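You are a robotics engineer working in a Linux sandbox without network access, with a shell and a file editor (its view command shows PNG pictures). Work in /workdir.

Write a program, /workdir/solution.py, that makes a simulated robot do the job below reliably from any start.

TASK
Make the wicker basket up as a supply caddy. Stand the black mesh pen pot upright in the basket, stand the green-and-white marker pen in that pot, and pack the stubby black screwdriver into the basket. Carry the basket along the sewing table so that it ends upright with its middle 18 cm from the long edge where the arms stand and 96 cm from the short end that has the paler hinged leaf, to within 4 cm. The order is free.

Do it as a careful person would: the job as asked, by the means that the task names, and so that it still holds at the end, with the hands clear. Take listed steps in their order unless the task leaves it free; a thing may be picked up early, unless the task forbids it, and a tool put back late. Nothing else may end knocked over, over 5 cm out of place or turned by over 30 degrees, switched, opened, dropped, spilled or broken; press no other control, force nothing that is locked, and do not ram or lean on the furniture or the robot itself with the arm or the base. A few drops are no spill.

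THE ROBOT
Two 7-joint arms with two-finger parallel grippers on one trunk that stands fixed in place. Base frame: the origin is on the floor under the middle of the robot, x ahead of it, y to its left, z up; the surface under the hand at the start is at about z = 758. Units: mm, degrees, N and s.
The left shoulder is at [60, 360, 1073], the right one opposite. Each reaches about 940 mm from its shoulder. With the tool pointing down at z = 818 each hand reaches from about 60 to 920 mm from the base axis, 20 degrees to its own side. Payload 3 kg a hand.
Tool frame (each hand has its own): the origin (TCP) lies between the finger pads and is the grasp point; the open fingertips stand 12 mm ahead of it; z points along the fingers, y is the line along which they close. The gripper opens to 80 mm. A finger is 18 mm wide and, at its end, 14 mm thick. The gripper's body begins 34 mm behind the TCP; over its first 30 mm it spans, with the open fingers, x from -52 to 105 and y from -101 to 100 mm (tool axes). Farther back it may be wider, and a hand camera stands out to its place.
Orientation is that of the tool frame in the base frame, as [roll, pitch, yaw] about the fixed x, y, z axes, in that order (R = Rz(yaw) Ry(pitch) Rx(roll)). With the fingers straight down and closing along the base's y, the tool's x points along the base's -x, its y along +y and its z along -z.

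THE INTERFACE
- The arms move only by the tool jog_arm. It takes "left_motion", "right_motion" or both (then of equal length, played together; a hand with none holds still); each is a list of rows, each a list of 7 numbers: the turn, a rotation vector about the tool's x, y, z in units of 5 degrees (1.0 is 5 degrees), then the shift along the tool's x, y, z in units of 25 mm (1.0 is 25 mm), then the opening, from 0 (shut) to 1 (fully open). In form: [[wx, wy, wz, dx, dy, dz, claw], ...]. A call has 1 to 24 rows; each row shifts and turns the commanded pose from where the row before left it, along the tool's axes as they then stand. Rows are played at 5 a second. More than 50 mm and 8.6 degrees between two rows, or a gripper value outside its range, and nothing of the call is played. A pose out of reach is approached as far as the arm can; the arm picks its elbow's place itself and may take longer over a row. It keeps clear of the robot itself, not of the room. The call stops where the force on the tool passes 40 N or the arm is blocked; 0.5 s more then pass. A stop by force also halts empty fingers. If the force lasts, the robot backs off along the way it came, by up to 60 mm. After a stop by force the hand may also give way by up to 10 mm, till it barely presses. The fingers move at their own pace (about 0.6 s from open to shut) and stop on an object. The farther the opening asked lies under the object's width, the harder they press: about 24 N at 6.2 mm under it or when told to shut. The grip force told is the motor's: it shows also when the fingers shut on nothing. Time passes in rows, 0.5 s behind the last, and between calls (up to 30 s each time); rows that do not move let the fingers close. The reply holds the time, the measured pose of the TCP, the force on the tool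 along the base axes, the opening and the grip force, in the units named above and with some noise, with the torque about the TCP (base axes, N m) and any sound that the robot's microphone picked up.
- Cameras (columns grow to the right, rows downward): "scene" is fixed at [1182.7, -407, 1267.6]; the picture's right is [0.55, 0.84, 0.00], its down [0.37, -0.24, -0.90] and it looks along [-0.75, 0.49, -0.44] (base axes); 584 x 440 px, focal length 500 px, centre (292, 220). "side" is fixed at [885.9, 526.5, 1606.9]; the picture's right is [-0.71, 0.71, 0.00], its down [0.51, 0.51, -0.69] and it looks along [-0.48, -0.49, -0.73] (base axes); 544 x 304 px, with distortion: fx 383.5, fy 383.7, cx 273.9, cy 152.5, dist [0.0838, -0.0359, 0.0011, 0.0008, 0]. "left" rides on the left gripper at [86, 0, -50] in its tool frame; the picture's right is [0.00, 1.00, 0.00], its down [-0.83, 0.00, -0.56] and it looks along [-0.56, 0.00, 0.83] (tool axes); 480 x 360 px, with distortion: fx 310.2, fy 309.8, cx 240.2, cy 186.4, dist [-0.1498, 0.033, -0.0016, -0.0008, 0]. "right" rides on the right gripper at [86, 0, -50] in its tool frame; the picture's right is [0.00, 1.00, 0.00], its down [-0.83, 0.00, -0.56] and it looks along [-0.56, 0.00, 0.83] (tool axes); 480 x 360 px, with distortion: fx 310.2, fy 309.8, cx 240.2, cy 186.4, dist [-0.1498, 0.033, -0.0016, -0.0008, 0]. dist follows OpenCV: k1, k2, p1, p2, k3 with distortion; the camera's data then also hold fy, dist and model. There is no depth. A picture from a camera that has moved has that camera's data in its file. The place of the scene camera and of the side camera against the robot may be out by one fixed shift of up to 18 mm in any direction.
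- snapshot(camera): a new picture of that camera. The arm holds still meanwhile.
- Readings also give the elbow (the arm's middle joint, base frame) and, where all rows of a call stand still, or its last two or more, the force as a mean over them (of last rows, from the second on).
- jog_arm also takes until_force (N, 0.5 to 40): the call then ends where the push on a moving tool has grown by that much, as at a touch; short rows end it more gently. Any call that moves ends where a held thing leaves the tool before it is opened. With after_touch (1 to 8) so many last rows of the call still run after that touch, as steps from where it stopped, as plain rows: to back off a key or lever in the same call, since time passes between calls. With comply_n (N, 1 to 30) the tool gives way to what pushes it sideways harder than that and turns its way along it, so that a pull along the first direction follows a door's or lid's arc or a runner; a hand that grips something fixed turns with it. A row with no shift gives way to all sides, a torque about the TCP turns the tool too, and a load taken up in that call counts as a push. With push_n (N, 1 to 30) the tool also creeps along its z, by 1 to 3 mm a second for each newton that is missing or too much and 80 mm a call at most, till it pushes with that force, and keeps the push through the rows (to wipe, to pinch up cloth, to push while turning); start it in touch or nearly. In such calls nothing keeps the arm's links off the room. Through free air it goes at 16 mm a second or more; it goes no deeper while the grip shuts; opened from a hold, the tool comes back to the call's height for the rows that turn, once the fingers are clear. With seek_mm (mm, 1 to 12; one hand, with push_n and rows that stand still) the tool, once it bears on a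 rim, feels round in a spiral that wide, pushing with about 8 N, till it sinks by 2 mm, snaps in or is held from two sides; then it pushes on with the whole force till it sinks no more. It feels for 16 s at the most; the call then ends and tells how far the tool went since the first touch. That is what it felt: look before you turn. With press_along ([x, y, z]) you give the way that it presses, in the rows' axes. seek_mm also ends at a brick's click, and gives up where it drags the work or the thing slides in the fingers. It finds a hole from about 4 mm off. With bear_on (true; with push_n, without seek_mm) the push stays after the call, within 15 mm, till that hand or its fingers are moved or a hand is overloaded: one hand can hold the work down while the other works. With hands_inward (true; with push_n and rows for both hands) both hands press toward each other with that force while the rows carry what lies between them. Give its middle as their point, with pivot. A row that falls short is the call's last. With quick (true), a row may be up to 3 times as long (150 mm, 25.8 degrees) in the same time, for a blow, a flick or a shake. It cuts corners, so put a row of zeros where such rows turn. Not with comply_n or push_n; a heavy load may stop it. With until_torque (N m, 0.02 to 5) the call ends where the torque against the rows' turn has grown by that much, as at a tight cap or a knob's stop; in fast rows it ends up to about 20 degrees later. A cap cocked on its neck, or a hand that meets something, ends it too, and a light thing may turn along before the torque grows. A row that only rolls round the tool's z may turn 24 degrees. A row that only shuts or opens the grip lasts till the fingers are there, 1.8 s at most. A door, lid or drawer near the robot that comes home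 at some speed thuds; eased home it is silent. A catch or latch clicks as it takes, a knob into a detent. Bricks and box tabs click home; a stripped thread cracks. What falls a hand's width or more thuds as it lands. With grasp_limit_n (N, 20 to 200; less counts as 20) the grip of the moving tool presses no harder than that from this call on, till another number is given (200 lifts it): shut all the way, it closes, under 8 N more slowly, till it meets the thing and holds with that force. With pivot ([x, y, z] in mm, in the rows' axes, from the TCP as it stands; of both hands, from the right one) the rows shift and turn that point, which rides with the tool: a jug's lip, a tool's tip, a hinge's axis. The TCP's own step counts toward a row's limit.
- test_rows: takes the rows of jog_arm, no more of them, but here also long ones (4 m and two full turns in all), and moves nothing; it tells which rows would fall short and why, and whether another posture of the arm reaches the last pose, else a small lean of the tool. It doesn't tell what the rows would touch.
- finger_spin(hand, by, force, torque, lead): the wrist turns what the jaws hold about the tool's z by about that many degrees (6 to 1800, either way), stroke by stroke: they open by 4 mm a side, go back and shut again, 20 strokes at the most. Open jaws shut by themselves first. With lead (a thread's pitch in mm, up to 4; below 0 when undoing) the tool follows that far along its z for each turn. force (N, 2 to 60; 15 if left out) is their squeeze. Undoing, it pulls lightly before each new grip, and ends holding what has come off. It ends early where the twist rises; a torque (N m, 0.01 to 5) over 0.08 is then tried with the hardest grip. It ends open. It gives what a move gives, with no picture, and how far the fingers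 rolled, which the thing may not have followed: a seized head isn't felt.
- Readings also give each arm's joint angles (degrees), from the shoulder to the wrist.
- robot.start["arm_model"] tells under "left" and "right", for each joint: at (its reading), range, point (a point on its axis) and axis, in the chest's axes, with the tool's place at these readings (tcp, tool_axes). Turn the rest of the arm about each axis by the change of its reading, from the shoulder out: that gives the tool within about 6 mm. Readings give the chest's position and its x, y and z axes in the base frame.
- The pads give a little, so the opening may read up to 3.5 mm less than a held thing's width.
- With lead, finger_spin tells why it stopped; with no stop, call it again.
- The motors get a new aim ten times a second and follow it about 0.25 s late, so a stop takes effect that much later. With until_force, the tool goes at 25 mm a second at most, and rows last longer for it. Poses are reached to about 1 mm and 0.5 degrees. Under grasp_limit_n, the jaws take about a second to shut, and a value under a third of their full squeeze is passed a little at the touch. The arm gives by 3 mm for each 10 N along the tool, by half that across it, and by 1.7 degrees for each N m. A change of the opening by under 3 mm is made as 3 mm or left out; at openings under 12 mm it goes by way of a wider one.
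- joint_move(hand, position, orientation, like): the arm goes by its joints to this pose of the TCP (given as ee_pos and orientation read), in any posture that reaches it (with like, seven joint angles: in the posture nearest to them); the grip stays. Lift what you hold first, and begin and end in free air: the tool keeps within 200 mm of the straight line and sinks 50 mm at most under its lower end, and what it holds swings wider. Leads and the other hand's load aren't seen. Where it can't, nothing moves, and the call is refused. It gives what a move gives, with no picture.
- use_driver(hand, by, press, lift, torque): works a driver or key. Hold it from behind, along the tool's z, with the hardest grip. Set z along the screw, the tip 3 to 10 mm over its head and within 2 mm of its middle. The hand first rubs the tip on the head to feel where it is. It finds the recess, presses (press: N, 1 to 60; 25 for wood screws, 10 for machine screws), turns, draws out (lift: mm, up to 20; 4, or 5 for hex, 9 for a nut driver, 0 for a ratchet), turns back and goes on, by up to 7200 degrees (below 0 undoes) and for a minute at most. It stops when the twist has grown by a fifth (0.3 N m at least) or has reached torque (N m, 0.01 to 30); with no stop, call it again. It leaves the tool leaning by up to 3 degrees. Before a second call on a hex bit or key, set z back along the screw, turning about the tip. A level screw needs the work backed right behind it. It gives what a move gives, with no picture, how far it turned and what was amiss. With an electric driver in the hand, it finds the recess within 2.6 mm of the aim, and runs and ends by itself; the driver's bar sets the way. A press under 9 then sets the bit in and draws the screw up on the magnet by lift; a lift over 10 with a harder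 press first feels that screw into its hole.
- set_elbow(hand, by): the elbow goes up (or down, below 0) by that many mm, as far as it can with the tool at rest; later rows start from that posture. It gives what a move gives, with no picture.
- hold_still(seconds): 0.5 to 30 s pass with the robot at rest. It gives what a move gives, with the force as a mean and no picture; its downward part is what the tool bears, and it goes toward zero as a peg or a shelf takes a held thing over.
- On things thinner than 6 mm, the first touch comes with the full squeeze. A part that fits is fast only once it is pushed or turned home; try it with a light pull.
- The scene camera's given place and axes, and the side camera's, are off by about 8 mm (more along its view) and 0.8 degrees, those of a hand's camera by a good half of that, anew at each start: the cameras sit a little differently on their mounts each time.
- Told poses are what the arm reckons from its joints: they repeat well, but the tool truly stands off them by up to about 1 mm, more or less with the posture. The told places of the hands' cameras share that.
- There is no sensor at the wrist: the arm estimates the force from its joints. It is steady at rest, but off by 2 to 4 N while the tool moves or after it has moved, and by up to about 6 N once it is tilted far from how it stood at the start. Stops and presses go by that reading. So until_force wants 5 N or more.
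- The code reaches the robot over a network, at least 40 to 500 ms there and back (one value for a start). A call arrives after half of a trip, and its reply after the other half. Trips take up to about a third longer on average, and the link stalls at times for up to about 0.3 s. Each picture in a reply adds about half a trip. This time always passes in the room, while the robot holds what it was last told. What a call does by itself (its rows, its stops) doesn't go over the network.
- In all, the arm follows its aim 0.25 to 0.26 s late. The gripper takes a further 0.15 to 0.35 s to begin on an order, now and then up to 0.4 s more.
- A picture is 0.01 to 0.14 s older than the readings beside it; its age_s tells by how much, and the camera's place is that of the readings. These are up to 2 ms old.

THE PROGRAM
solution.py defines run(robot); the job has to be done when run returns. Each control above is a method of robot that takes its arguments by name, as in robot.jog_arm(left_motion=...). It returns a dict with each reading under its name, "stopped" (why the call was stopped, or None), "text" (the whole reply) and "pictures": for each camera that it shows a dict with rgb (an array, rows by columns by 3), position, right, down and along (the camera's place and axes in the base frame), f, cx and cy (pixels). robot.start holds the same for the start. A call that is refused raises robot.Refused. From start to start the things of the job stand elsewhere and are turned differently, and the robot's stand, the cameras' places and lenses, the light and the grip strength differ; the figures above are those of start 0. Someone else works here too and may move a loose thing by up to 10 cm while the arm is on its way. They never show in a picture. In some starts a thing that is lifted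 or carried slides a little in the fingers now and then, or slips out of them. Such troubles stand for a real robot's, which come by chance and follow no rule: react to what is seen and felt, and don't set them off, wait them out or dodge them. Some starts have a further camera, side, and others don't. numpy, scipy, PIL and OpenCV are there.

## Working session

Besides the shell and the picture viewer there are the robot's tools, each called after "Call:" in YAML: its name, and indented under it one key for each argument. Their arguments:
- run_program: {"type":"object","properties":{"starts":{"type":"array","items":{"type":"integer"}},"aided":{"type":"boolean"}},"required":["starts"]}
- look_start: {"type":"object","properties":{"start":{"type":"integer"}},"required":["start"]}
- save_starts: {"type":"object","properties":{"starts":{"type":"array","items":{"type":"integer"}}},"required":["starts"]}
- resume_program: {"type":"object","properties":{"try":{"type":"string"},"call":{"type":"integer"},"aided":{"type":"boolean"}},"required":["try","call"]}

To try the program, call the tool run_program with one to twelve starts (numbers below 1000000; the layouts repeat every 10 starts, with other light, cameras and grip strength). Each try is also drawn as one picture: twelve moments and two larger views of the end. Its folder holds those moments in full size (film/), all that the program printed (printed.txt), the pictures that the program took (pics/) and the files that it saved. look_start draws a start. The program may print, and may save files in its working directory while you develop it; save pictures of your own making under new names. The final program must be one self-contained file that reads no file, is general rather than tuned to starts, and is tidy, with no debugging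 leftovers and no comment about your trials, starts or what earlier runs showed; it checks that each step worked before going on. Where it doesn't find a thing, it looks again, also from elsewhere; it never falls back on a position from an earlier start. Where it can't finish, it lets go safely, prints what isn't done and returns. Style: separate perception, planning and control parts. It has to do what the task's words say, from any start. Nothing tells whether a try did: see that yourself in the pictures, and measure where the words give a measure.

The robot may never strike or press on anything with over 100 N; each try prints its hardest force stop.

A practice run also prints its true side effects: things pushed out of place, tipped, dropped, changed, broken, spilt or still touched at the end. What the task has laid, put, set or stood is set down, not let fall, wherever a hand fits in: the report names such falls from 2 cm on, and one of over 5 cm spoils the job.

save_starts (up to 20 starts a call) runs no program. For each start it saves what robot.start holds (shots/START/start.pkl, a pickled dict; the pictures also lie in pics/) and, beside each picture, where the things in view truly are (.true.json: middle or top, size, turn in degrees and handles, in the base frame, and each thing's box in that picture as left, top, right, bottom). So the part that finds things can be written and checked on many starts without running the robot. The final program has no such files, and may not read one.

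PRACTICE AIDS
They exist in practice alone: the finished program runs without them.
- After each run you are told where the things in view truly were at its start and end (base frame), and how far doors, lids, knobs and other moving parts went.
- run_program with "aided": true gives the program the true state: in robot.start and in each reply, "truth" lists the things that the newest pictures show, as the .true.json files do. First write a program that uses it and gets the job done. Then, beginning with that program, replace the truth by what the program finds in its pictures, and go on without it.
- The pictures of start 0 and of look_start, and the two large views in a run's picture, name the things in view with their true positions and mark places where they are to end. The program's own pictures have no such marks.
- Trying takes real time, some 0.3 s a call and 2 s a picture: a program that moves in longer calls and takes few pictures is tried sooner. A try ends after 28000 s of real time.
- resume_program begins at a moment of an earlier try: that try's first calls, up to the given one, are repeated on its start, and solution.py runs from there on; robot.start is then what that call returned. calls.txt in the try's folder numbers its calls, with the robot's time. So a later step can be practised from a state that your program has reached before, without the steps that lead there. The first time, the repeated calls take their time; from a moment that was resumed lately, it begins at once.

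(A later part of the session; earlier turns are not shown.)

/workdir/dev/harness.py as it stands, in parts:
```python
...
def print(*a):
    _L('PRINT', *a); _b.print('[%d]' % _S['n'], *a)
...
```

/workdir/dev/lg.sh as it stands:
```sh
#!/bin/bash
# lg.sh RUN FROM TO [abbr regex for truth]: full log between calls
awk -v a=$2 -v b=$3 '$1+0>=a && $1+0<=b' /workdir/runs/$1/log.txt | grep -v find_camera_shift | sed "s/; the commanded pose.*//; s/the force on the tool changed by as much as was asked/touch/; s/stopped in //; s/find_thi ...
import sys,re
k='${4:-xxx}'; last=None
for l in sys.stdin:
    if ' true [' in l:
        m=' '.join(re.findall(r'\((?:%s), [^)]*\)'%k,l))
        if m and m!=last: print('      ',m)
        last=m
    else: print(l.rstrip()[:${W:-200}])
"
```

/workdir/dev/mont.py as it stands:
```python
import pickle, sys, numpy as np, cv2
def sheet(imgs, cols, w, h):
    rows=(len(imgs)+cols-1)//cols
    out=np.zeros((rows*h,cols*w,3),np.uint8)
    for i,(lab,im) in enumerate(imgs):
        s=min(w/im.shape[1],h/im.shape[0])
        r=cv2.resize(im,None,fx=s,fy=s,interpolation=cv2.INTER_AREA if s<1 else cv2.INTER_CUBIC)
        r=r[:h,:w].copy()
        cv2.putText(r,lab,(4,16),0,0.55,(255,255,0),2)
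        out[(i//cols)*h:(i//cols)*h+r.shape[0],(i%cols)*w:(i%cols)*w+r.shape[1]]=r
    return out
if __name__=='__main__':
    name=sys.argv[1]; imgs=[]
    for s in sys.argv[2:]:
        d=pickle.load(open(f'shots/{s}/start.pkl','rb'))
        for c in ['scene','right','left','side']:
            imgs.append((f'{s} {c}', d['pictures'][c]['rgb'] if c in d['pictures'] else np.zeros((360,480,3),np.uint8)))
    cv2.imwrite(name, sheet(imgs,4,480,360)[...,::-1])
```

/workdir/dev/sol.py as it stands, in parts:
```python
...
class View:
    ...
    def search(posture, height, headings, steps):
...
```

```bash
cd /workdir; ls runs/018_start32; cat runs/018_start32/printed.txt | head -60; W=200 dev/lg.sh 018_start32 0 100 'scr|bas' | head -120
```

```text
calls.txt
film
film.png
log.txt
pics
printed.txt
solution.py
views.pkl
[23] Setback: no pose that has room is within reach.
[27] Setback: a move was stopped: stopped in row 3 (right hand): the force on the tool passed its limit at 40 N (the readings are from after the stop); the commanded pose is now the measured one.
[31] Setback: a move was stopped: stopped in row 4 (right hand): the force on the tool changed by as much as was asked; the commanded pose now lies on the row's line, as far along as the tool got.
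[35] Setback: a move was stopped: stopped in row 3 (right hand): the force on the tool changed by as much as was asked; the commanded pose now lies on the row's line, as far along as the tool got.
[39] Setback: a move was stopped: stopped in row 3 (right hand): the force on the tool passed its limit at 40 N (the readings are from after the stop); the commanded pose is now the measured one.
[43] Setback: a move was stopped: stopped in row 4 (right hand): the force on the tool changed by as much as was asked; the commanded pose now lies on the row's line, as far along as the tool got.
[47] Setback: a move was stopped: stopped in row 3 (right hand): the force on the tool changed by as much as was asked; the commanded pose now lies on the row's line, as far along as the tool got.
[51] Setback: a move was stopped: stopped in row 4 (right hand): the force on the tool changed by as much as was asked; the commanded pose now lies on the row's line, as far along as the tool got.
[55] Setback: a move was stopped: stopped in row 4 (right hand): the force on the tool changed by as much as was asked; the commanded pose now lies on the row's line, as far along as the tool got.
[59] Setback: a move was stopped: stopped in row 4 (right hand): the force on the tool changed by as much as was asked; the commanded pose now lies on the row's line, as far along as the tool got.
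[63] Setback: a move was stopped: stopped in row 4 (right hand): the force on the tool changed by as much as was asked; the commanded pose now lies on the row's line, as far along as the tool got.
[67] Setback: a move was stopped: stopped in row 3 (right hand): the force on the tool changed by as much as was asked; the commanded pose now lies on the row's line, as far along as the tool got.
[71] Setback: a move was stopped: stopped in row 4 (right hand): the force on the tool changed by as much as was asked; the commanded pose now lies on the row's line, as far along as the tool got.
[75] Setback: a move was stopped: stopped in row 4 (right hand): the force on the tool changed by as much as was asked; the commanded pose now lies on the row's line, as far along as the tool got.
[79] Setback: a move was stopped: stopped in row 3 (right hand): the force on the tool changed by as much as was asked; the commanded pose now lies on the row's line, as far along as the tool got.
[83] Setback: a move was stopped: stopped in row 4 (right hand): the force on the tool changed by as much as was asked; the commanded pose now lies on the row's line, as far along as the tool got.
[87] Setback: a move was stopped: stopped in row 4 (right hand): the force on the tool changed by as much as was asked; the commanded pose now lies on the row's line, as far along as the tool got.
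[91] Setback: a move was stopped: stopped in row 4 (right hand): the force on the tool changed by as much as was asked; the commanded pose now lies on the row's line, as far along as the tool got.
[95] Setback: a move was stopped: stopped in row 3 (right hand): the force on the tool changed by as much as was asked; the commanded pose now lies on the row's line, as far along as the tool got.
[99] Setback: a move was stopped: stopped in row 3 (right hand): the force on the tool changed by as much as was asked; the commanded pose now lies on the row's line, as far along as the tool got.
[103] Setback: a move was stopped: stopped in row 4 (right hand): the force on the tool changed by as much as was asked; the commanded pose now lies on the row's line, as far along as the tool got.
[107] Setback: a move was stopped: stopped in row 3 (right hand): the force on the tool changed by as much as was asked; the commanded pose now lies on the row's line, as far along as the tool got.
[111] Setback: a move was stopped: stopped in row 3 (right hand): the force on the tool changed by as much as was asked; the commanded pose now lies on the row's line, as far along as the tool got.
[115] Setback: a move was stopped: stopped in row 4 (right hand): the force on the tool changed by as much as was asked; the commanded pose now lies on the row's line, as far along as the tool got.
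[119] Setback: a move was stopped: stopped in row 2 (right hand): the force on the tool passed its limit at 40 N (the readings are from after the stop); the commanded pose is now the measured one.
[123] Setback: a move was stopped: stopped in row 4 (right hand): the force on the tool changed by as much as was asked; the commanded pose now lies on the row's line, as far along as the tool got.
[127] Setback: a move was stopped: stopped in row 3 (right hand): the force on the tool changed by as much as was asked; the commanded pose now lies on the row's line, as far along as the tool got.
[131] Setback: a move was stopped: stopped in row 3 (right hand): the force on the tool changed by as much as was asked; the commanded pose now lies on the row's line, as far along as the tool got.
[135] Setback: a move was stopped: stopped in row 3 (right hand): the force on the tool passed its limit at 40 N (the readings are from after the stop); the commanded pose is now the measured one.
[139] Setback: a move was stopped: stopped in row 4 (right hand): the force on the tool changed by as much as was asked; the commanded pose now lies on the row's line, as far along as the tool got.
[143] Not done: pack the screwdriver into the basket.
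[143] Not done: stand the pen pot in the basket.
[143] Not done: stand the marker in the pot.
[143] Not done: carry the basket to its place.
 1 4.3 jog left 13 [616.5, 559.8, 1168.3] [-180.0, -24.8, 180.0] F [0.2, 2.7, -1.4] o 80.0 q7 -21.4
 1 4.3 jog right 13 [617.0, -399.9, 1168.4] [-180.0, -25.2, -179.9] F [0.6, -1.0, 0.1] o 80.0 q7 -4.2
       (bas, [644. 21. 808.], 3.0, 0) (scr, [ 630. -476. 774.], -159.0, 0)
 3 4.3 find_table (([427.5, 747.5, 758. ]), (0.3), goal, ([ 612.5, -211.5, 758. ]), [610.0, -110.0, 758.0]) 0.3s
 3 4.3 v1 pen pot score 0.90 at [534.6 444.5 807. ] hd 0 el 90 ERR [-1.4 -1.5 0. ] 0 (tilt 0) 0.2s
 3 4.3 v2 pen pot score 0.30 at [ 634.7 -508. 798. ] hd -53 el 0 ERR [ 98.7 -954. -9. ] 0 (tilt 0) 1.1s
 3 4.3 v3 pen pot score 0.85 at [534.1 444.6 807. ] hd 0 el 90 ERR [-1.9 -1.4 0. ] 0 (tilt 0) 0.2s
 3 4.3 v4 pen pot score 0.29 at [ 887.1 -222.8 798. ] hd 12 el 0 ERR [ 351.1 -668.8 -9. ] 0 (tilt 0) 0.9s
 3 4.3 v1 screwdriver score 0.31 at [ 674.4 -183.2 774. ] hd 23 el 0 ERR [ 44.4 292.8 0. ] 2 (tilt 0) 0.4s
 3 4.3 v2 screwdriver score 0.96 at [ 630.9 -472.5 774. ] hd -163 el 0 ERR [0.9 3.5 0. ] -4 (tilt 0) 0.4s
 3 4.3 v3 screwdriver score 0.22 at [780.3 118.8 774. ] hd 96 el 0 ERR [150.3 594.8 0. ] 75 (tilt 0) 0.3s
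 3 4.3 v4 screwdriver score 0.84 at [ 630.9 -472.5 774. ] hd -159 el 0 ERR [0.9 3.5 0. ] 0 (tilt 0) 0.4s
 3 4.3 v1 marker score 0.01 at [546.7 439.5 826.5] hd 152 el -62 ERR [ 11.7 811.5 59.5] 86 (tilt 0) 0.2s
 3 4.3 v2 marker score 0.39 at [ 554.6 -335.6 767. ] hd 68 el 0 ERR [19.6 36.4 0. ] 2 (tilt 0) 0.3s
 3 4.3 v3 marker score 0.01 at [513. 464.8 834.4] hd -139 el 87 ERR [-22. 836.8 67.4] -25 (tilt 0) 0.3s
 3 4.3 v4 marker score 1.00 at [ 537.2 -371.6 767. ] hd -115 el 0 ERR [2.2 0.4 0. ] -1 (tilt 0) 0.3s
 3 4.3 >> review
 3 4.3 >> locate basket
 3 4.3 >> look_at [642.8 19.2 758. ]
 5 20.6 jog right 22 [614.7, 48.1, 1095.2] [-180.0, -26.2, -45.1] F [-0.3, 1.3, 0.2] o 80.0 q7 -78.4
 6 20.6 v5 basket score 0.91 at [643.8 24.4 758. ] hd 3 el 0 ERR [-0.2 3.4] -0 (tilt 0) 0.2s
 6 20.6 >> pick_up screwdriver
 6 20.6 >> watch left
 6 20.6 >> rest right
 7 26.7 jog right 22 [399.9, -560.2, 1097.8] [179.8, 0.2, 179.9] F [1.9, 1.5, -0.8] o 80.0 q7 -25.8
 9 30.5 jog left 15 [600.8, 269.4, 1111.6] [-179.7, 9.8, 99.9] F [0.4, -1.5, -1.0] o 80.0 q7 -77.8
 11 33.5 jog right 11 [628.0, -472.7, 899.1] [-179.9, -20.1, -162.7] F [1.5, 1.5, -1.1] o 80.0 q7 -21.3
 12 34.8 jog right 1 [627.7, -472.9, 899.2] [-179.9, -20.0, -162.7] F [1.4, 1.6, -0.9] o 64.0 q7 -21.3
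 13 34.8 v6 screwdriver score 0.93 at [ 629.9 -473. 774. ] hd -159 el 0 ERR [-0.1 3. 0. ] -0 (tilt 0) 0.2s
 14 39.7 jog right 16 uf [626.5, -474.3, 825.3] [179.8, -20.2, -159.0] F [-1.7, -0.8, 1.4] o 64.0 q7 -23.0
 15 39.7 v7 screwdriver score 0.93 at [ 630.9 -473. 774. ] hd -157 el 0 ERR [0.9 3. 0. ] 2 (tilt 0) 0.2s
 16 43.4 jog right 11 uf [628.5, -474.0, 774.7] [-179.7, -20.0, -157.3] F [-0.4, -1.2, 0.5] o 64.0 q7 -23.0
 17 45.3 jog right 1 [628.4, -474.0, 774.7] [-179.7, -20.0, -157.3] F [-0.4, -1.0, 0.4] o 35.3 q7 -23.0
       (bas, [644. 21. 808.], 3.0, 0) (scr, [ 629. -474. 774.], -156.0, 2)
 18 47.1 jog right 6 uf [627.9, -474.9, 799.5] [179.8, -20.1, -156.6] F [-1.2, -0.2, -1.5] o 35.3 q7 -24.1
       (bas, [644. 21. 808.], 3.0, 0) (scr, [ 628. -475. 799.], -156.0, 2)
 19 48.8 jog right 5 [628.0, -473.4, 900.0] [179.8, -20.1, -156.6] F [1.9, -1.2, -0.8] o 35.3 q7 -25.9
       (bas, [644. 21. 808.], 3.0, 0) (scr, [ 628. -473. 899.], -156.0, 2)
 19 48.8 >> put_in right
 19 48.8 >> watch left
 19 48.8 >> rest left
 20 52.3 jog left 14 [399.2, 559.5, 1098.9] [-179.8, 0.0, 179.9] F [0.3, -0.4, 0.2] o 80.0 q7 -26.1
       (bas, [644. 21. 808.], 3.0, 0) (scr, [ 629. -473. 899.], -156.0, 2)
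 22 57.7 jog right 23 [618.4, 28.3, 907.1] [-179.8, -20.2, -87.2] F [-0.6, -1.3, -2.4] o 35.3 q7 -40.2
       (bas, [644. 21. 808.], 3.0, 0) (scr, [618. 29. 906.], -86.0, 2)
 23 57.7 v8 basket score 0.46 at [779. -12.8 758. ] hd 145 el 0 ERR [135. -33.8] -38 (tilt 0) 0.2s
 23 57.7 PRINT Setback: no pose that has room is within reach.
 24 60.8 jog right 8 [618.0, 27.4, 993.8] [-179.9, -20.1, -87.2] F [1.8, -0.1, -2.0] o 35.3 q7 -43.4
       (bas, [644. 21. 808.], 3.0, 0) (scr, [618. 28. 993.], -86.0, 2)
 24 60.8 >> put_down right
 26 65.8 jog right 20 [529.2, 200.5, 834.2] [179.9, -20.0, 150.1] F [0.7, -0.9, -1.7] o 35.3 q7 69.5
       (bas, [644. 21. 808.], 3.0, 0) (scr, [530. 200. 833.], 151.0, 2)
 26 65.8 >> set_down [528. 199.4 774.7 150. 20. 0. ]
 27 67.0 jog right 5 uf [529.0, 198.5, 829.3] [-179.0, -19.7, 149.9] F [-0.1, -0.7, -2.1] o 35.3 q7 70.0 STOP row 3 (right hand): the force on the tool passed its limit at 40 N (the readings are from 
       (bas, [644. 21. 808.], 3.0, 0) (scr, [530. 198. 829.], 151.0, 3)
 27 67.0 PRINT Setback: a move was stopped: row 3 (right hand): the force on the tool passed its limit at 40 N (the readings are from after the stop)
 28 70.4 jog right 14 [529.3, 198.4, 993.5] [-179.0, -19.6, 149.9] F [-0.4, -0.9, -2.3] o 35.3 q7 73.9
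       (bas, [644. 21. 808.], 3.0, 0) (scr, [530. 198. 993.], 151.0, 3)
 28 70.4 >> put_down right
 30 73.2 jog right 9 [528.1, 199.6, 834.8] [-180.0, -20.0, 149.8] F [0.0, -0.7, -0.9] o 35.3 q7 69.6
       (bas, [644. 21. 808.], 3.0, 0) (scr, [529. 199. 834.], 151.0, 2)
 30 73.2 >> set_down [528. 199.4 774.7 150. 20. 0. ]
 31 74.6 jog right 6 uf [528.0, 200.5, 830.2] [-179.8, -20.0, 149.7] F [0.2, 0.7, 2.3] o 35.3 q7 69.7 STOP row 4 (right hand): touch
       (bas, [644. 21. 808.], 3.0, 0) (scr, [529. 200. 830.], 151.0, 2)
 31 74.6 PRINT Setback: a move was stopped: row 4 (right hand): touch
 32 78.2 jog right 14 [527.5, 199.6, 992.5] [-180.0, -20.1, 149.8] F [-1.2, -1.5, 0.2] o 35.3 q7 73.5
       (bas, [644. 21. 808.], 3.0, 0) (scr, [528. 199. 992.], 151.0, 2)
 32 78.2 >> put_down right
 34 81.0 jog right 9 [527.7, 199.5, 834.6] [179.7, -20.0, 150.5] F [-0.3, -0.3, -1.8] o 35.3 q7 68.8
       (bas, [644. 21. 808.], 3.0, 0) (scr, [529. 199. 834.], 151.0, 2)
 34 81.0 >> set_down [528. 199.4 774.7 150. 20. 0. ]
 35 82.3 jog right 5 uf [528.2, 199.4, 830.3] [-179.9, -20.0, 150.2] F [-1.0, 0.5, -0.1] o 35.3 q7 69.0 STOP row 3 (right hand): touch
       (bas, [644. 21. 808.], 3.0, 0) (scr, [529. 199. 830.], 151.0, 2)
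 35 82.3 PRINT Setback: a move was stopped: row 3 (right hand): touch
 36 85.7 jog right 14 [527.9, 199.7, 992.5] [-179.8, -20.0, 150.2] F [-0.5, 1.4, -1.4] o 35.3 q7 73.2
       (bas, [644. 21. 808.], 3.0, 0) (scr, [529. 199. 992.], 151.0, 2)
 36 85.7 >> put_down right
 38 88.5 jog right 9 [527.9, 199.8, 834.2] [179.7, -19.9, 149.9] F [0.7, -1.0, 0.5] o 35.3 q7 69.2
       (bas, [644. 21. 808.], 3.0, 0) (scr, [529. 199. 834.], 151.0, 2)
 38 88.5 >> set_down [528. 199.4 774.7 150. 20. 0. ]
 39 89.6 jog right 5 uf [527.8, 199.4, 830.6] [-179.9, -19.9, 149.8] F [2.3, -1.7, -1.4] o 35.3 q7 69.3 STOP row 3 (right hand): the force on the tool passed its limit at 40 N (the readings are from a
       (bas, [644. 21. 808.], 3.0, 0) (scr, [529. 199. 830.], 151.0, 2)
 39 89.6 PRINT Setback: a move was stopped: row 3 (right hand): the force on the tool passed its limit at 40 N (the readings are from after the stop)
 40 93.0 jog right 14 [528.1, 199.2, 992.8] [-179.8, -19.9, 149.8] F [-0.3, -0.7, -1.1] o 35.1 q7 73.4
       (bas, [644. 21. 808.], 3.0, 0) (scr, [529. 199. 992.], 151.0, 2)
 40 93.0 >> put_down right
 42 95.8 jog right 9 [528.6, 199.8, 834.8] [-179.9, -19.9, 149.8] F [1.4, -1.6, -2.8] o 35.1 q7 69.3
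       (bas, [644. 21. 808.], 3.0, 0) (scr, [530. 199. 834.], 151.0, 2)
 42 95.8 >> set_down [528. 199.4 774.7 150. 20. 0. ]
 43 97.2 jog right 6 uf [528.6, 199.3, 829.7] [-179.6, -19.8, 149.7] F [1.0, -0.5, 2.0] o 35.1 q7 69.4 STOP row 4 (right hand): touch
       (bas, [644. 21. 808.], 3.0, 0) (scr, [529. 199. 829.], 151.0, 3)
 43 97.2 PRINT Setback: a move was stopped: row 4 (right hand): touch
 44 100.6 jog right 14 [527.8, 197.5, 993.7] [-179.9, -19.9, 149.8] F [2.2, -1.6, -0.4] o 35.1 q7 73.2
       (bas, [644. 21. 808.], 3.0, 0) (scr, [529. 197. 993.], 151.0, 2)
 44 100.6 >> put_down right
 46 103.4 jog right 9 [528.2, 200.2, 834.4] [179.7, -19.9, 150.4] F [0.5, -1.2, -2.2] o 35.1 q7 68.6
       (bas, [644. 21. 808.], 3.0, 0) (scr, [529. 200. 834.], 151.0, 2)
 46 103.4 >> set_down [528. 199.4 774.7 150. 20. 0. ]
 47 104.7 jog right 5 uf [528.8, 200.3, 830.4] [180.0, -19.9, 150.2] F [0.3, -1.2, 1.4] o 35.1 q7 68.7 STOP row 3 (right hand): touch
       (bas, [644. 21. 808.], 3.0, 0) (scr, [530. 200. 830.], 151.0, 2)
 47 104.7 PRINT Setback: a move was stopped: row 3 (right hand): touch
 48 108.1 jog right 14 [527.8, 199.9, 992.2] [179.9, -20.3, 150.1] F [-0.7, -0.2, -2.0] o 35.1 q7 72.8
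       (bas, [644. 21. 808.], 3.0, 0) (scr, [529. 200. 992.], 151.0, 2)
 48 108.1 >> put_down right
 50 110.9 jog right 9 [529.2, 199.1, 834.5] [-180.0, -19.9, 150.2] F [0.5, 0.6, -0.6] o 35.1 q7 68.7
       (bas, [644. 21. 808.], 3.0, 0) (scr, [530. 199. 834.], 151.0, 2)
 50 110.9 >> set_down [528. 199.4 774.7 150. 20. 0. ]
 51 112.3 jog right 5 uf [528.0, 198.9, 829.4] [-179.5, -19.6, 150.1] F [1.3, 0.4, 0.4] o 35.1 q7 68.9 STOP row 4 (right hand): touch
       (bas, [644. 21. 808.], 3.0, 0) (scr, [529. 199. 829.], 151.0, 3)
 51 112.3 PRINT Setback: a move was stopped: row 4 (right hand): touch
 52 115.7 jog right 14 [528.9, 197.4, 992.6] [180.0, -19.9, 149.8] F [-1.7, -1.8, -3.0] o 35.1 q7 72.9
       (bas, [644. 21. 808.], 3.0, 0) (scr, [530. 197. 992.], 151.0, 2)
 52 115.7 >> put_down right
 54 118.5 jog right 9 [527.2, 199.2, 834.8] [-179.9, -19.9, 150.3] F [0.4, -1.9, -2.0] o 35.1 q7 68.6
       (bas, [644. 21. 808.], 3.0, 0) (scr, [528. 199. 834.], 151.0, 3)
 54 118.5 >> set_down [528. 199.4 774.7 150. 20. 0. ]
 55 119.9 jog right 6 uf [527.6, 198.7, 829.1] [-179.2, -19.8, 150.0] F [0.1, -2.4, 0.0] o 35.1 q7 68.9 STOP row 4 (right hand): touch
       (bas, [644. 21. 808.], 3.0, 0) (scr, [529. 198. 829.], 151.0, 3)
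 55 119.9 PRINT Setback: a move was stopped: row 4 (right hand): touch
 56 123.4 jog right 14 [526.5, 196.8, 992.1] [179.9, -20.0, 150.0] F [-0.9, -1.7, -0.2] o 35.1 q7 72.7
```

```bash
cd /workdir; cat dev/vshow.py | head -40; python3 dev/vshow.py 018_start32:5,8; cat dev/t_views.py
```

```text
import sys, pickle
sys.path.insert(0,'/workdir/dev')
from sol import *
from mont import sheet
def views(run):
    with open(run+'/views.pkl','rb') as f:
        while True:
            try: d=pickle.load(f)
            except EOFError: return
            d['picture']['rgb']=cv2.imdecode(d['picture']['rgb'],1); yield d
class _R: pass
def view_of(d):
    rig=Rig.__new__(Rig); rig.readings=dict(d['readings'],pictures={d['hand']:d['picture']}); rig.tints={d['hand']:d['tint']}
    rig.camera_shifts={d['hand']:[d['shift']]*5 if 'shift' in d else []}
    rig.loads={h:Thing(*l) for h,l in d['loads'].items()}
    return rig.view(d['hand'],fresh=False),rig
NAMES={BASKET:'finished-work basket',POT:'pen pot',MARKER:'marker pen',DRIVER:'stubby screwdriver'}
if __name__=='__main__':
    out=[]
    for a in sys.argv[1:]:
        run,ids=a.split(':'); ids=[int(i) for i in ids.split(',')] if ids else None
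        import glob; run=glob.glob('/workdir/runs/'+run)[0]
        for d in views(run):
            if ids is None or d['id'] in ids:
                v,_=view_of(d); im=d['picture']['rgb'].copy(); m=np.isnan(v.maps['wood']); im[m]=im[m]*0.7+[60,0,0]
                out.append((f"{run.split('start')[-1]} v{d['id']} c{d['call']} {d['hand']} {d['caller']}",im[...,::-1]))
    cv2.imwrite('/workdir/dev/m.png',sheet(out,4 if len(out)>6 else 3,480,360))
import sys, glob
sys.path.insert(0,'/workdir/dev')
from vshow import *
from t_draw import draw
np.set_printoptions(precision=1,suppress=True,linewidth=160)
def table_of(T):
    t=T["table front"]["top"]; return Table(np.array([t[0]-180,t[1]+860,758.]),unit(0.))
def true_things(T):
    k={}
    b=T['finished-work basket']; k[BASKET]=Thing(BASKET,at_height(b['centre'],TABLE_Z),unit(b['yaw']))
    if 'pen pot' in T: k[POT]=Thing(POT,np.array(T['pen pot']['centre'])-UP*49,UP)
    if 'marker pen' in T: k[MARKER]=Thing(MARKER,np.array(T['marker pen']['centre']),unit(T['marker pen']['yaw']))
    if 'stubby screwdriver' in T: k[DRIVER]=Thing(DRIVER,np.array(T['stubby screwdriver']['handles'][0]),unit(T['stubby screwdriver']['yaw']))
    return k
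if __name__=='__main__':
    kind={'b':BASKET,'p':POT,'m':MARKER,'d':DRIVER}[sys.argv[1]]; maps=sys.argv[2].split(',') if sys.argv[2]!='-' else []; out=[]
    for a in sys.argv[3:]:
        run,ids=a.split(':'); ids=[int(i) for i in ids.split(',')] if ids else None; run=glob.glob('/workdir/runs/'+run)[0]
        for d in views(run):
            if ids and d['id'] not in ids: continue
            v,rig=view_of(d); k=true_things(d['truth']); f=find_near(v,kind,k[kind].origin,130,table_of(d["truth"]),k); e=f.origin-k[kind].origin
            print(run[-8:],d['id'],d['caller'],'%.2f'%f.score,e,'along %.1f'%(e@k[kind].axis),'hd %.0f'%wrapped(heading_of(f.axis)-heading_of(k[kind].axis)))
            im=d['picture']['rgb'].copy(); draw(im,v,f); out.append((f"{run.split('start')[-1]} v{d['id']}",im[...,::-1]))
            for m in maps: out.append((m,np.repeat((np.nan_to_num(v.maps[m],nan=0.3)*255).astype(np.uint8)[...,None],3,2)))
    cv2.imwrite('/workdir/dev/m.png',sheet(out,4,480,360))
```

View /workdir/dev/m.png

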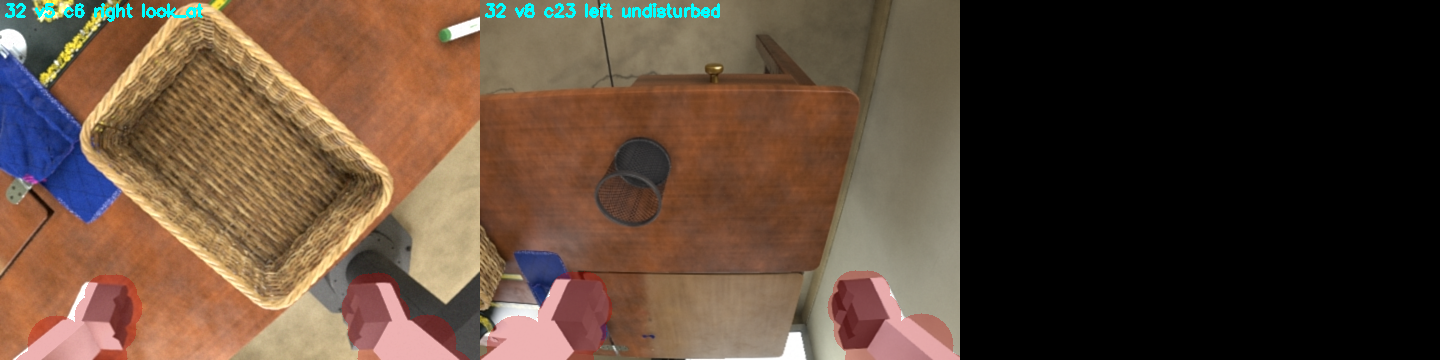

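```bash
cd /workdir; cut -c1-150 runs/018_start31/printed.txt; W=170 dev/lg.sh 018_start31 4 40 'scr|bas' | head -70
```

```text
[15] Setback: the screwdriver has been moved.
[16] Setback: no hand fits at the screwdriver.
[16] Setback: no hand fits at the screwdriver.
[16] Setback: no hand fits at the screwdriver.
[16] Setback: no hand fits at the screwdriver.
[16] Setback: no hand fits at the screwdriver.
[16] Setback: no hand fits at the screwdriver.
[29] CHAOS drop pen pot left row 15 of 22
[31] Setback: the pen pot has left the left hand.
[36] Setback: no hand fits at the pen pot.
[36] Setback: no hand fits at the pen pot.
[36] Setback: no hand fits at the pen pot.
[36] Setback: no hand fits at the pen pot.
[36] Setback: no hand fits at the pen pot.
[36] Setback: no hand fits at the pen pot.
[52] CHAOS drop basket right row 16 of 34
[54] Setback: a move was stopped: the held thing left the tool.
[95] Not done: pack the screwdriver into the basket.
[95] Not done: stand the pen pot in the basket.
[95] Not done: stand the marker in the pot.
 5 19.0 jog right 13 [665.5, -23.6, 1095.7] [180.0, -26.1, 134.8] F [1.4, 0.4, 1.2] o 80.1 q7 65.8
       (bas, [639. 8. 808.], -81.0, 0) (scr, [ 823. -282. 774.], -66.0, 0)
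 6 19.0 v5 basket score 0.89 at [636.8 7.6 758. ] hd 98 el 0 ERR [-2.2 -0.4] -1 (tilt 0) 0.1s
 6 19.0 >> pick_up screwdriver
 6 19.0 >> watch left
 8 23.8 jog left 15 [594.6, 252.2, 1111.9] [-179.9, 10.1, 100.1] F [0.0, -1.6, 0.0] o 80.1 q7 -76.1
 10 29.3 jog right 24 [805.2, -280.1, 907.8] [179.6, -19.0, -78.5] F [0.5, -0.1, 3.1] o 80.1 q7 -78.6
 11 30.4 jog right 2 [821.4, -286.7, 899.1] [179.7, -20.0, -72.3] F [-0.8, -0.1, 2.2] o 80.1 q7 -84.2
 12 31.4 jog right 1 [822.2, -287.3, 898.9] [179.7, -20.0, -72.3] F [0.4, 0.4, 2.2] o 63.9 q7 -84.3
 13 31.4 v6 screwdriver score 0.99 at [ 823.1 -282.9 774. ] hd -66 el 0 ERR [ 0.1 -0.9 0. ] 0 (tilt 0) 0.3s
 14 36.1 jog right 16 uf [824.1, -285.6, 825.2] [179.9, -19.9, -65.8] F [-0.1, 0.2, 2.3] o 63.9 q7 -87.1
       (bas, [639. 8. 808.], -81.0, 0) (scr, [ 908. -292. 776.], -88.0, 42)
 15 36.1 v7 screwdriver score 0.68 at [ 910.1 -293.9 774. ] hd -99 el 0 ERR [ 2.1 -1.9 -2. ] -11 (tilt 42) 0.3s
 15 36.1 PRINT Setback: the screwdriver has been moved.
 16 38.8 jog right 6 [823.5, -284.7, 892.4] [-180.0, -19.9, -65.8] F [0.1, 1.7, 0.0] o 63.9 q7 -89.2
 16 38.8 >> review
 16 38.8 >> make_room screwdriver
 16 38.8 PRINT Setback: no hand fits at the screwdriver.
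 16 38.8 >> review
 16 38.8 >> make_room screwdriver
 16 38.8 PRINT Setback: no hand fits at the screwdriver.
 16 38.8 >> review
 16 38.8 >> make_room screwdriver
 16 38.8 PRINT Setback: no hand fits at the screwdriver.
 16 38.8 >> review
 16 38.8 >> make_room screwdriver
 16 38.8 PRINT Setback: no hand fits at the screwdriver.
 16 38.8 >> review
 16 38.8 >> make_room screwdriver
 16 38.8 PRINT Setback: no hand fits at the screwdriver.
 16 38.8 >> review
 16 38.8 >> make_room screwdriver
 16 38.8 PRINT Setback: no hand fits at the screwdriver.
 16 38.8 >> review
 16 38.8 >> pick_up pen pot
 16 38.8 >> watch right
 18 45.4 jog right 11 [593.5, -237.7, 1111.0] [180.0, 10.1, -99.9] F [0.5, 0.0, 1.6] o 80.1 q7 -75.5
 20 49.0 jog left 14 [547.4, 516.7, 947.8] [179.9, -0.1, -179.9] F [0.5, -0.9, -0.4] o 80.1 q7 -18.1
 21 50.2 jog left 1 [547.5, 516.6, 947.9] [179.8, 0.0, -180.0] F [0.3, -0.5, -0.6] o 40.0 q7 -18.1
 22 50.2 v8 pen pot score 0.88 at [546.1 476.3 807. ] hd 0 el 90 ERR [0.1 0.3 0. ] 0 (tilt 0) 0.2s
 23 54.2 jog left 13 uf [545.5, 514.4, 887.5] [-179.8, 0.2, -180.0] F [0.0, -1.3, 0.1] o 40.0 q7 -19.7
 24 54.2 v9 pen pot score 0.79 at [545.6 476.3 807. ] hd 0 el 90 ERR [-0.4 0.3 0. ] 0 (tilt 0) 0.2s
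 25 57.9 jog left 11 uf [546.5, 514.7, 838.5] [179.9, -0.1, 180.0] F [1.6, -0.1, 0.1] o 40.0 q7 -20.2
 26 59.3 jog left 1 [546.6, 514.6, 838.8] [-179.9, -0.1, -179.9] F [2.1, -0.4, 0.7] o 4.9 q7 -20.4
 27 60.9 jog left 5 uf [545.0, 514.5, 862.4] [179.8, -0.1, -180.0] F [-0.2, -0.7, -1.8] o 4.9 q7 -19.5
 28 62.3 jog left 4 [544.6, 514.6, 947.2] [179.8, -0.1, -180.0] F [-0.1, -0.9, -1.7] o 4.9 q7 -17.9
 28 62.3 >> put_in left
 28 62.3 >> watch right
 29 62.3 PRINT CHAOS drop pen pot left row 15 of 22
 30 68.3 jog left 21 [619.6, 139.8, 969.6] [-180.0, 0.1, 179.9] F [-0.5, 0.3, -0.9] o 0.0 q7 23.5
 31 69.1 jog left 1 [619.6, 139.8, 969.6] [-180.0, 0.1, 179.9] F [-0.4, 0.3, -0.8] o 0.0 q7 23.5
 31 69.1 PRINT Setback: the pen pot has left the left hand.
 32 70.3 jog left 1 [619.6, 139.8, 969.6] [-180.0, 0.1, 179.9] F [-0.5, 0.3, -0.7] o 44.5 q7 23.5
 32 70.3 >> review
 32 70.3 >> locate basket
 32 70.3 >> look_at [636.8 7.6 758. ]
 32 70.3 >> rest left
 33 74.2 jog left 16 [399.8, 561.4, 1098.1] [-179.9, 0.1, 179.9] F [1.3, -1.2, 0.4] o 44.5 q7 -23.0
 35 76.9 jog right 10 [617.1, 42.6, 1094.6] [179.9, -25.9, -60.1] F [0.6, -0.7, 1.6] o 80.1 q7 -66.4
 36 76.9 v10 basket score 0.85 at [640.8 4.9 758. ] hd 98 el 0 ERR [ 1.8 -3.1] -1 (tilt 0) 0.2s
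 36 76.9 v10 pen pot score 0.61 at [629. 36.9 806. ] hd -82 el 0 ERR [ 2. -0.1 0. ] 0 (tilt 90) 0.9s
 36 76.9 >> make_room pen pot
 36 76.9 PRINT Setback: no hand fits at the pen pot.
 36 76.9 >> review
 36 76.9 >> make_room pen pot
 36 76.9 PRINT Setback: no hand fits at the pen pot.
 36 76.9 >> review
 36 76.9 >> make_room pen pot
 36 76.9 PRINT Setback: no hand fits at the pen pot.
 36 76.9 >> review
```

```bash
cd /workdir; cut -c1-150 runs/018_start36/printed.txt; W=170 dev/lg.sh 018_start36 4 75 'scr|bas' | grep -v ' jog ' | head -70
```

```text
[21] Setback: the screwdriver has left the right hand.
[76] Setback: the screwdriver has left the right hand.
[80] Setback: no hand fits at the screwdriver.
[80] Setback: no hand fits at the screwdriver.
[80] Setback: no hand fits at the screwdriver.
[80] Setback: no hand fits at the screwdriver.
[93] CHAOS drop pen pot left row 13 of 17
[95] Setback: the pen pot has left the left hand.
[115] CHAOS drop marker left row 20 of 23
[118] Setback: the marker has left the left hand.
[412] Not done: pack the screwdriver into the basket.
[412] Not done: stand the marker in the pot.
       (bas, [610. 100. 808.], -90.0, 0) (scr, [ 634. -456. 774.], 105.0, 0)
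 6 19.6 v5 basket score 0.90 at [608.6 98.5 758. ] hd 90 el 0 ERR [-1.4 -1.5] 0 (tilt 0) 0.2s
 6 19.6 >> pick_up screwdriver
 6 19.6 >> watch left
 12 30.1 v6 screwdriver score 0.93 at [ 634.1 -458.4 774. ] hd 105 el 0 ERR [ 0.1 -2.4 0. ] 0 (tilt 0) 0.2s
 14 35.0 v7 screwdriver score 0.92 at [ 636.6 -457.9 774. ] hd 104 el 0 ERR [ 2.6 -1.9 0. ] -1 (tilt 0) 0.2s
       (bas, [610. 100. 808.], -90.0, 0) (scr, [ 635. -456. 774.], 106.0, 4)
       (bas, [610. 100. 808.], -90.0, 0) (scr, [ 635. -455. 799.], 106.0, 4)
       (bas, [610. 100. 808.], -90.0, 0) (scr, [ 635. -456. 898.], 106.0, 4)
 18 43.3 >> put_in right
 18 43.3 >> watch left
       (bas, [610. 100. 808.], -90.0, 0) (scr, [ 616. -126. 904.], -95.0, 4)
       (bas, [610. 101. 808.], -90.0, 0) (scr, [733. -40. 780.], -40.0, 16)
 21 50.3 SOUND heard thud
 21 50.3 PRINT Setback: the screwdriver has left the right hand.
       (bas, [610. 101. 808.], -90.0, 0) (scr, [748. -26. 775.], -45.0, 78)
 22 51.6 >> review
 22 51.6 >> locate basket
 22 51.6 >> look_at [608.6 98.5 758. ]
 22 51.6 >> rest right
 26 59.8 v8 basket score 0.90 at [607.6 101.2 758. ] hd 90 el 0 ERR [-2.4 0.2] 0 (tilt 0) 0.2s
 26 59.8 v8 screwdriver score 0.00 at [ 0. 0. 774.] hd 0 el 0 ERR [-748. 26. -1.] 45 (tilt 78) 0.0s
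 26 59.8 >> locate screwdriver
 26 59.8 >> look_at [612.4 -73.1 758. ]
 29 64.1 v9 screwdriver score 0.22 at [ 501.4 -154.1 774. ] hd -126 el 0 ERR [-246.6 -128.1 -1. ] -81 (tilt 78) 0.1s
 29 64.1 >> look_at [612.4 -73.1 758. ]
 32 67.1 v10 screwdriver score 0.39 at [ 488.4 -148.6 774. ] hd 27 el 0 ERR [-259.6 -122.6 -1. ] 72 (tilt 78) 0.2s
 35 72.4 v11 screwdriver score 0.24 at [477. 355.4 774. ] hd -15 el 0 ERR [-271. 381.4 -1. ] 30 (tilt 78) 0.4s
 35 72.4 v12 screwdriver score 0.84 at [753.2 -26.9 774. ] hd -63 el 0 ERR [ 5.2 -0.9 -1. ] -18 (tilt 78) 0.4s
 35 72.4 >> look_at [753.2 -26.9 758. ]
 38 79.7 v13 screwdriver score 0.96 at [750.7 -25.4 774. ] hd -54 el 0 ERR [ 2.7 0.6 -1. ] -9 (tilt 78) 0.2s
 38 79.7 >> make_room screwdriver
 38 79.7 >> carry [547.6 101.2 758. ]
 40 84.8 >> rest left
 46 94.9 rim_in_place True 0.1s
 52 115.0 rim_in_place True 0.1s
       (bas, [610. 101. 846.], -90.0, 0) (scr, [748. -26. 775.], -45.0, 78)
       (bas, [550. 101. 846.], -90.0, 0) (scr, [748. -26. 775.], -45.0, 78)
       (bas, [550. 102. 808.], -90.0, 0) (scr, [748. -26. 775.], -45.0, 78)
 60 134.3 >> review
 60 134.3 >> locate basket
 60 134.3 >> look_at [547.6 101. 758. ]
 60 134.3 >> rest right
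 64 141.8 v18 basket score 0.73 at [548.6 102.2 758. ] hd 90 el 0 ERR [-1.4 0.2] -0 (tilt 0) 0.2s
 64 141.8 >> pick_up screwdriver
 64 141.8 >> watch left
 70 153.2 v19 screwdriver score 1.00 at [748.7 -25.4 774. ] hd -52 el 0 ERR [ 0.7 0.6 -1. ] -7 (tilt 78) 0.2s
 72 157.4 v20 screwdriver score 0.90 at [745.7 -24.9 774. ] hd -50 el 0 ERR [-2.3 1.1 -1. ] -5 (tilt 78) 0.2s
       (bas, [550. 102. 808.], -90.0, 0) (scr, [746. -28. 775.], -42.0, 77)
       (bas, [550. 102. 808.], -90.0, 0) (scr, [747. -26. 801.], -42.0, 77)
```

```bash
cd /workdir; ls runs | wc -l; for r in runs/*; do [ -f $r/log.txt ] || continue; python3 - $r <<'E'
import sys,re
r=sys.argv[1]; L=open(r+'/log.txt').read().split('\n')
chaos=-99; pick=None
for i,l in enumerate(L):
    if 'CHAOS' in l: chaos=int(l.split()[0])
    if '>> pick_up' in l or '>> carry' in l: pick=l.split()[0]+' '+' '.join(l.split()[3:5]); grip=None
    if ('has left' in l or 'left the tool' in l or 'firmly' in l) and 'PRINT' in l and int(l.split()[0])-chaos>4:
        j=[x for x in L[:i] if ' jog ' in x][-4:]
        ts=[(x.split()[0],x.split()[1],re.search(r'\[[^\]]*\]',x).group(0),re.search(r' o (\S+)',x).group(1)) for x in j]
        print(r[5:],pick,'|',l.split('Setback:')[1][:40],'|',ts[-2:])
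E
done
```

```text
55
007_start1 6 pick_up screwdriver |  the screwdriver has left the right hand | [('20', '40.3', '[595.0, 271.9, 1094.8]', '79.9'), ('23', '42.8', '[736.6, -156.9, 904.1]', '0.0')]
007_start1 62 pick_up screwdriver |  the screwdriver has left the right hand | [('75', '128.7', '[557.7, 384.0, 1094.7]', '79.9'), ('78', '132.0', '[671.0, -53.8, 901.8]', '6.8')]
009_start2 6 pick_up screwdriver |  the screwdriver has left the right hand | [('19', '46.3', '[627.2, -475.1, 900.0]', '35.0'), ('22', '49.0', '[625.2, -347.4, 902.1]', '0.0')]
009_start2 36 pick_up screwdriver |  the screwdriver did not sit firmly in t | [('51', '90.1', '[758.8, -263.9, 834.9]', '51.7'), ('52', '91.3', '[758.2, -264.9, 914.5]', '51.7')]
011_start15 6 pick_up screwdriver |  the screwdriver has left the right hand | [('23', '58.5', '[643.8, 141.9, 884.1]', '27.5'), ('25', '60.0', '[643.8, 142.1, 882.6]', '0.0')]
011_start15 56 pick_up marker |  the marker has left the right hand. | [('87', '170.0', '[653.5, 181.2, 993.4]', '19.4'), ('89', '176.2', '[661.5, -149.9, 870.3]', '0.0')]
011_start15 135 carry [ |  the basket has left the right hand. | [('149', '293.6', '[652.3, 273.4, 878.1]', '9.5'), ('149', '293.6', '[641.3, -36.0, 878.5]', '0.0')]
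011_start16 6 pick_up screwdriver |  the screwdriver has left the right hand | [('29', '76.2', '[607.8, -448.2, 794.2]', '31.1'), ('30', '77.9', '[607.3, -447.6, 848.6]', '0.0')]
011_start16 60 pick_up pen |  the pen pot has left the left hand. | [('71', '156.8', '[537.4, 459.0, 862.5]', '5.1'), ('72', '158.4', '[536.3, 459.4, 947.9]', '11.3')]
011_start19 74 pick_up marker |  the marker has left the right hand. | [('83', '159.6', '[540.5, -276.3, 800.3]', '15.9'), ('84', '160.7', '[540.2, -276.0, 861.8]', '0.0')]
011_start19 89 pick_up marker |  the marker has left the right hand. | [('98', '179.0', '[545.3, -259.4, 800.1]', '15.9'), ('99', '180.4', '[545.4, -259.2, 881.5]', '0.0')]
015_start16 55 pick_up pen |  the pen pot has left the left hand. | [('65', '307.0', '[557.4, 595.5, 947.9]', '4.3'), ('67', '310.6', '[604.0, 375.5, 960.7]', '0.0')]
017_start21 57 pick_up marker |  the marker has left the right hand. | [('68', '137.1', '[602.9, -443.4, 800.5]', '15.9'), ('69', '138.6', '[603.1, -443.7, 889.2]', '0.0')]
017_start21 73 pick_up marker |  the marker has left the right hand. | [('82', '156.9', '[617.2, -399.9, 800.3]', '15.9'), ('83', '158.3', '[617.2, -398.7, 883.2]', '0.0')]
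017_start23 6 pick_up screwdriver |  the screwdriver has left the right hand | [('18', '47.3', '[530.0, -155.0, 800.4]', '35.3'), ('19', '48.8', '[530.0, -154.2, 876.2]', '0.0')]
017_start23 73 pick_up marker |  the marker has left the right hand. | [('85', '167.1', '[793.6, -223.4, 800.6]', '19.2'), ('86', '168.7', '[792.9, -223.6, 890.8]', '0.0')]
017_start23 90 pick_up marker |  the marker has left the right hand. | [('98', '187.1', '[796.4, -218.3, 775.3]', '19.2'), ('99', '189.1', '[797.0, -218.7, 800.6]', '0.0')]
017_start28 16 pick_up screwdriver |  the screwdriver has left the right hand | [('25', '62.2', '[860.0, -306.8, 800.5]', '35.0'), ('26', '63.5', '[860.0, -307.6, 861.5]', '0.0')]
017_start28 31 pick_up screwdriver |  the screwdriver has left the right hand | [('41', '85.9', '[860.9, -314.4, 900.1]', '35.0'), ('43', '89.8', '[673.3, -48.4, 908.5]', '0.0')]
018_start36 6 pick_up screwdriver |  the screwdriver has left the right hand | [('20', '49.0', '[616.1, -126.6, 905.3]', '35.1'), ('21', '50.3', '[613.6, -75.9, 905.9]', '0.0')]
018_start36 64 pick_up screwdriver |  the screwdriver has left the right hand | [('75', '164.3', '[747.8, -26.8, 799.0]', '31.2'), ('76', '166.2', '[747.1, -27.0, 899.3]', '5.1')]
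018_start39 122 pick_up pen |  the pen pot has left the left hand. | [('134', '295.7', '[653.8, 98.4, 956.3]', '4.9'), ('136', '300.8', '[658.6, 389.5, 946.7]', '0.0')]
018_start39 143 pick_up pen |  the pen pot has left the left hand. | [('154', '335.8', '[777.8, 456.0, 921.4]', '78.0'), ('156', '340.6', '[675.2, 493.9, 894.8]', '0.0')]
018_start39 160 pick_up pen |  the pen pot has left the left hand. | [('170', '365.8', '[682.1, 475.8, 948.0]', '2.9'), ('172', '369.3', '[641.8, 249.7, 961.1]', '0.0')]
018_start39 182 pick_up pen |  the pen pot has left the left hand. | [('192', '407.8', '[814.9, 299.9, 836.5]', '77.1'), ('193', '409.7', '[814.9, 299.2, 922.5]', '2.6')]
```

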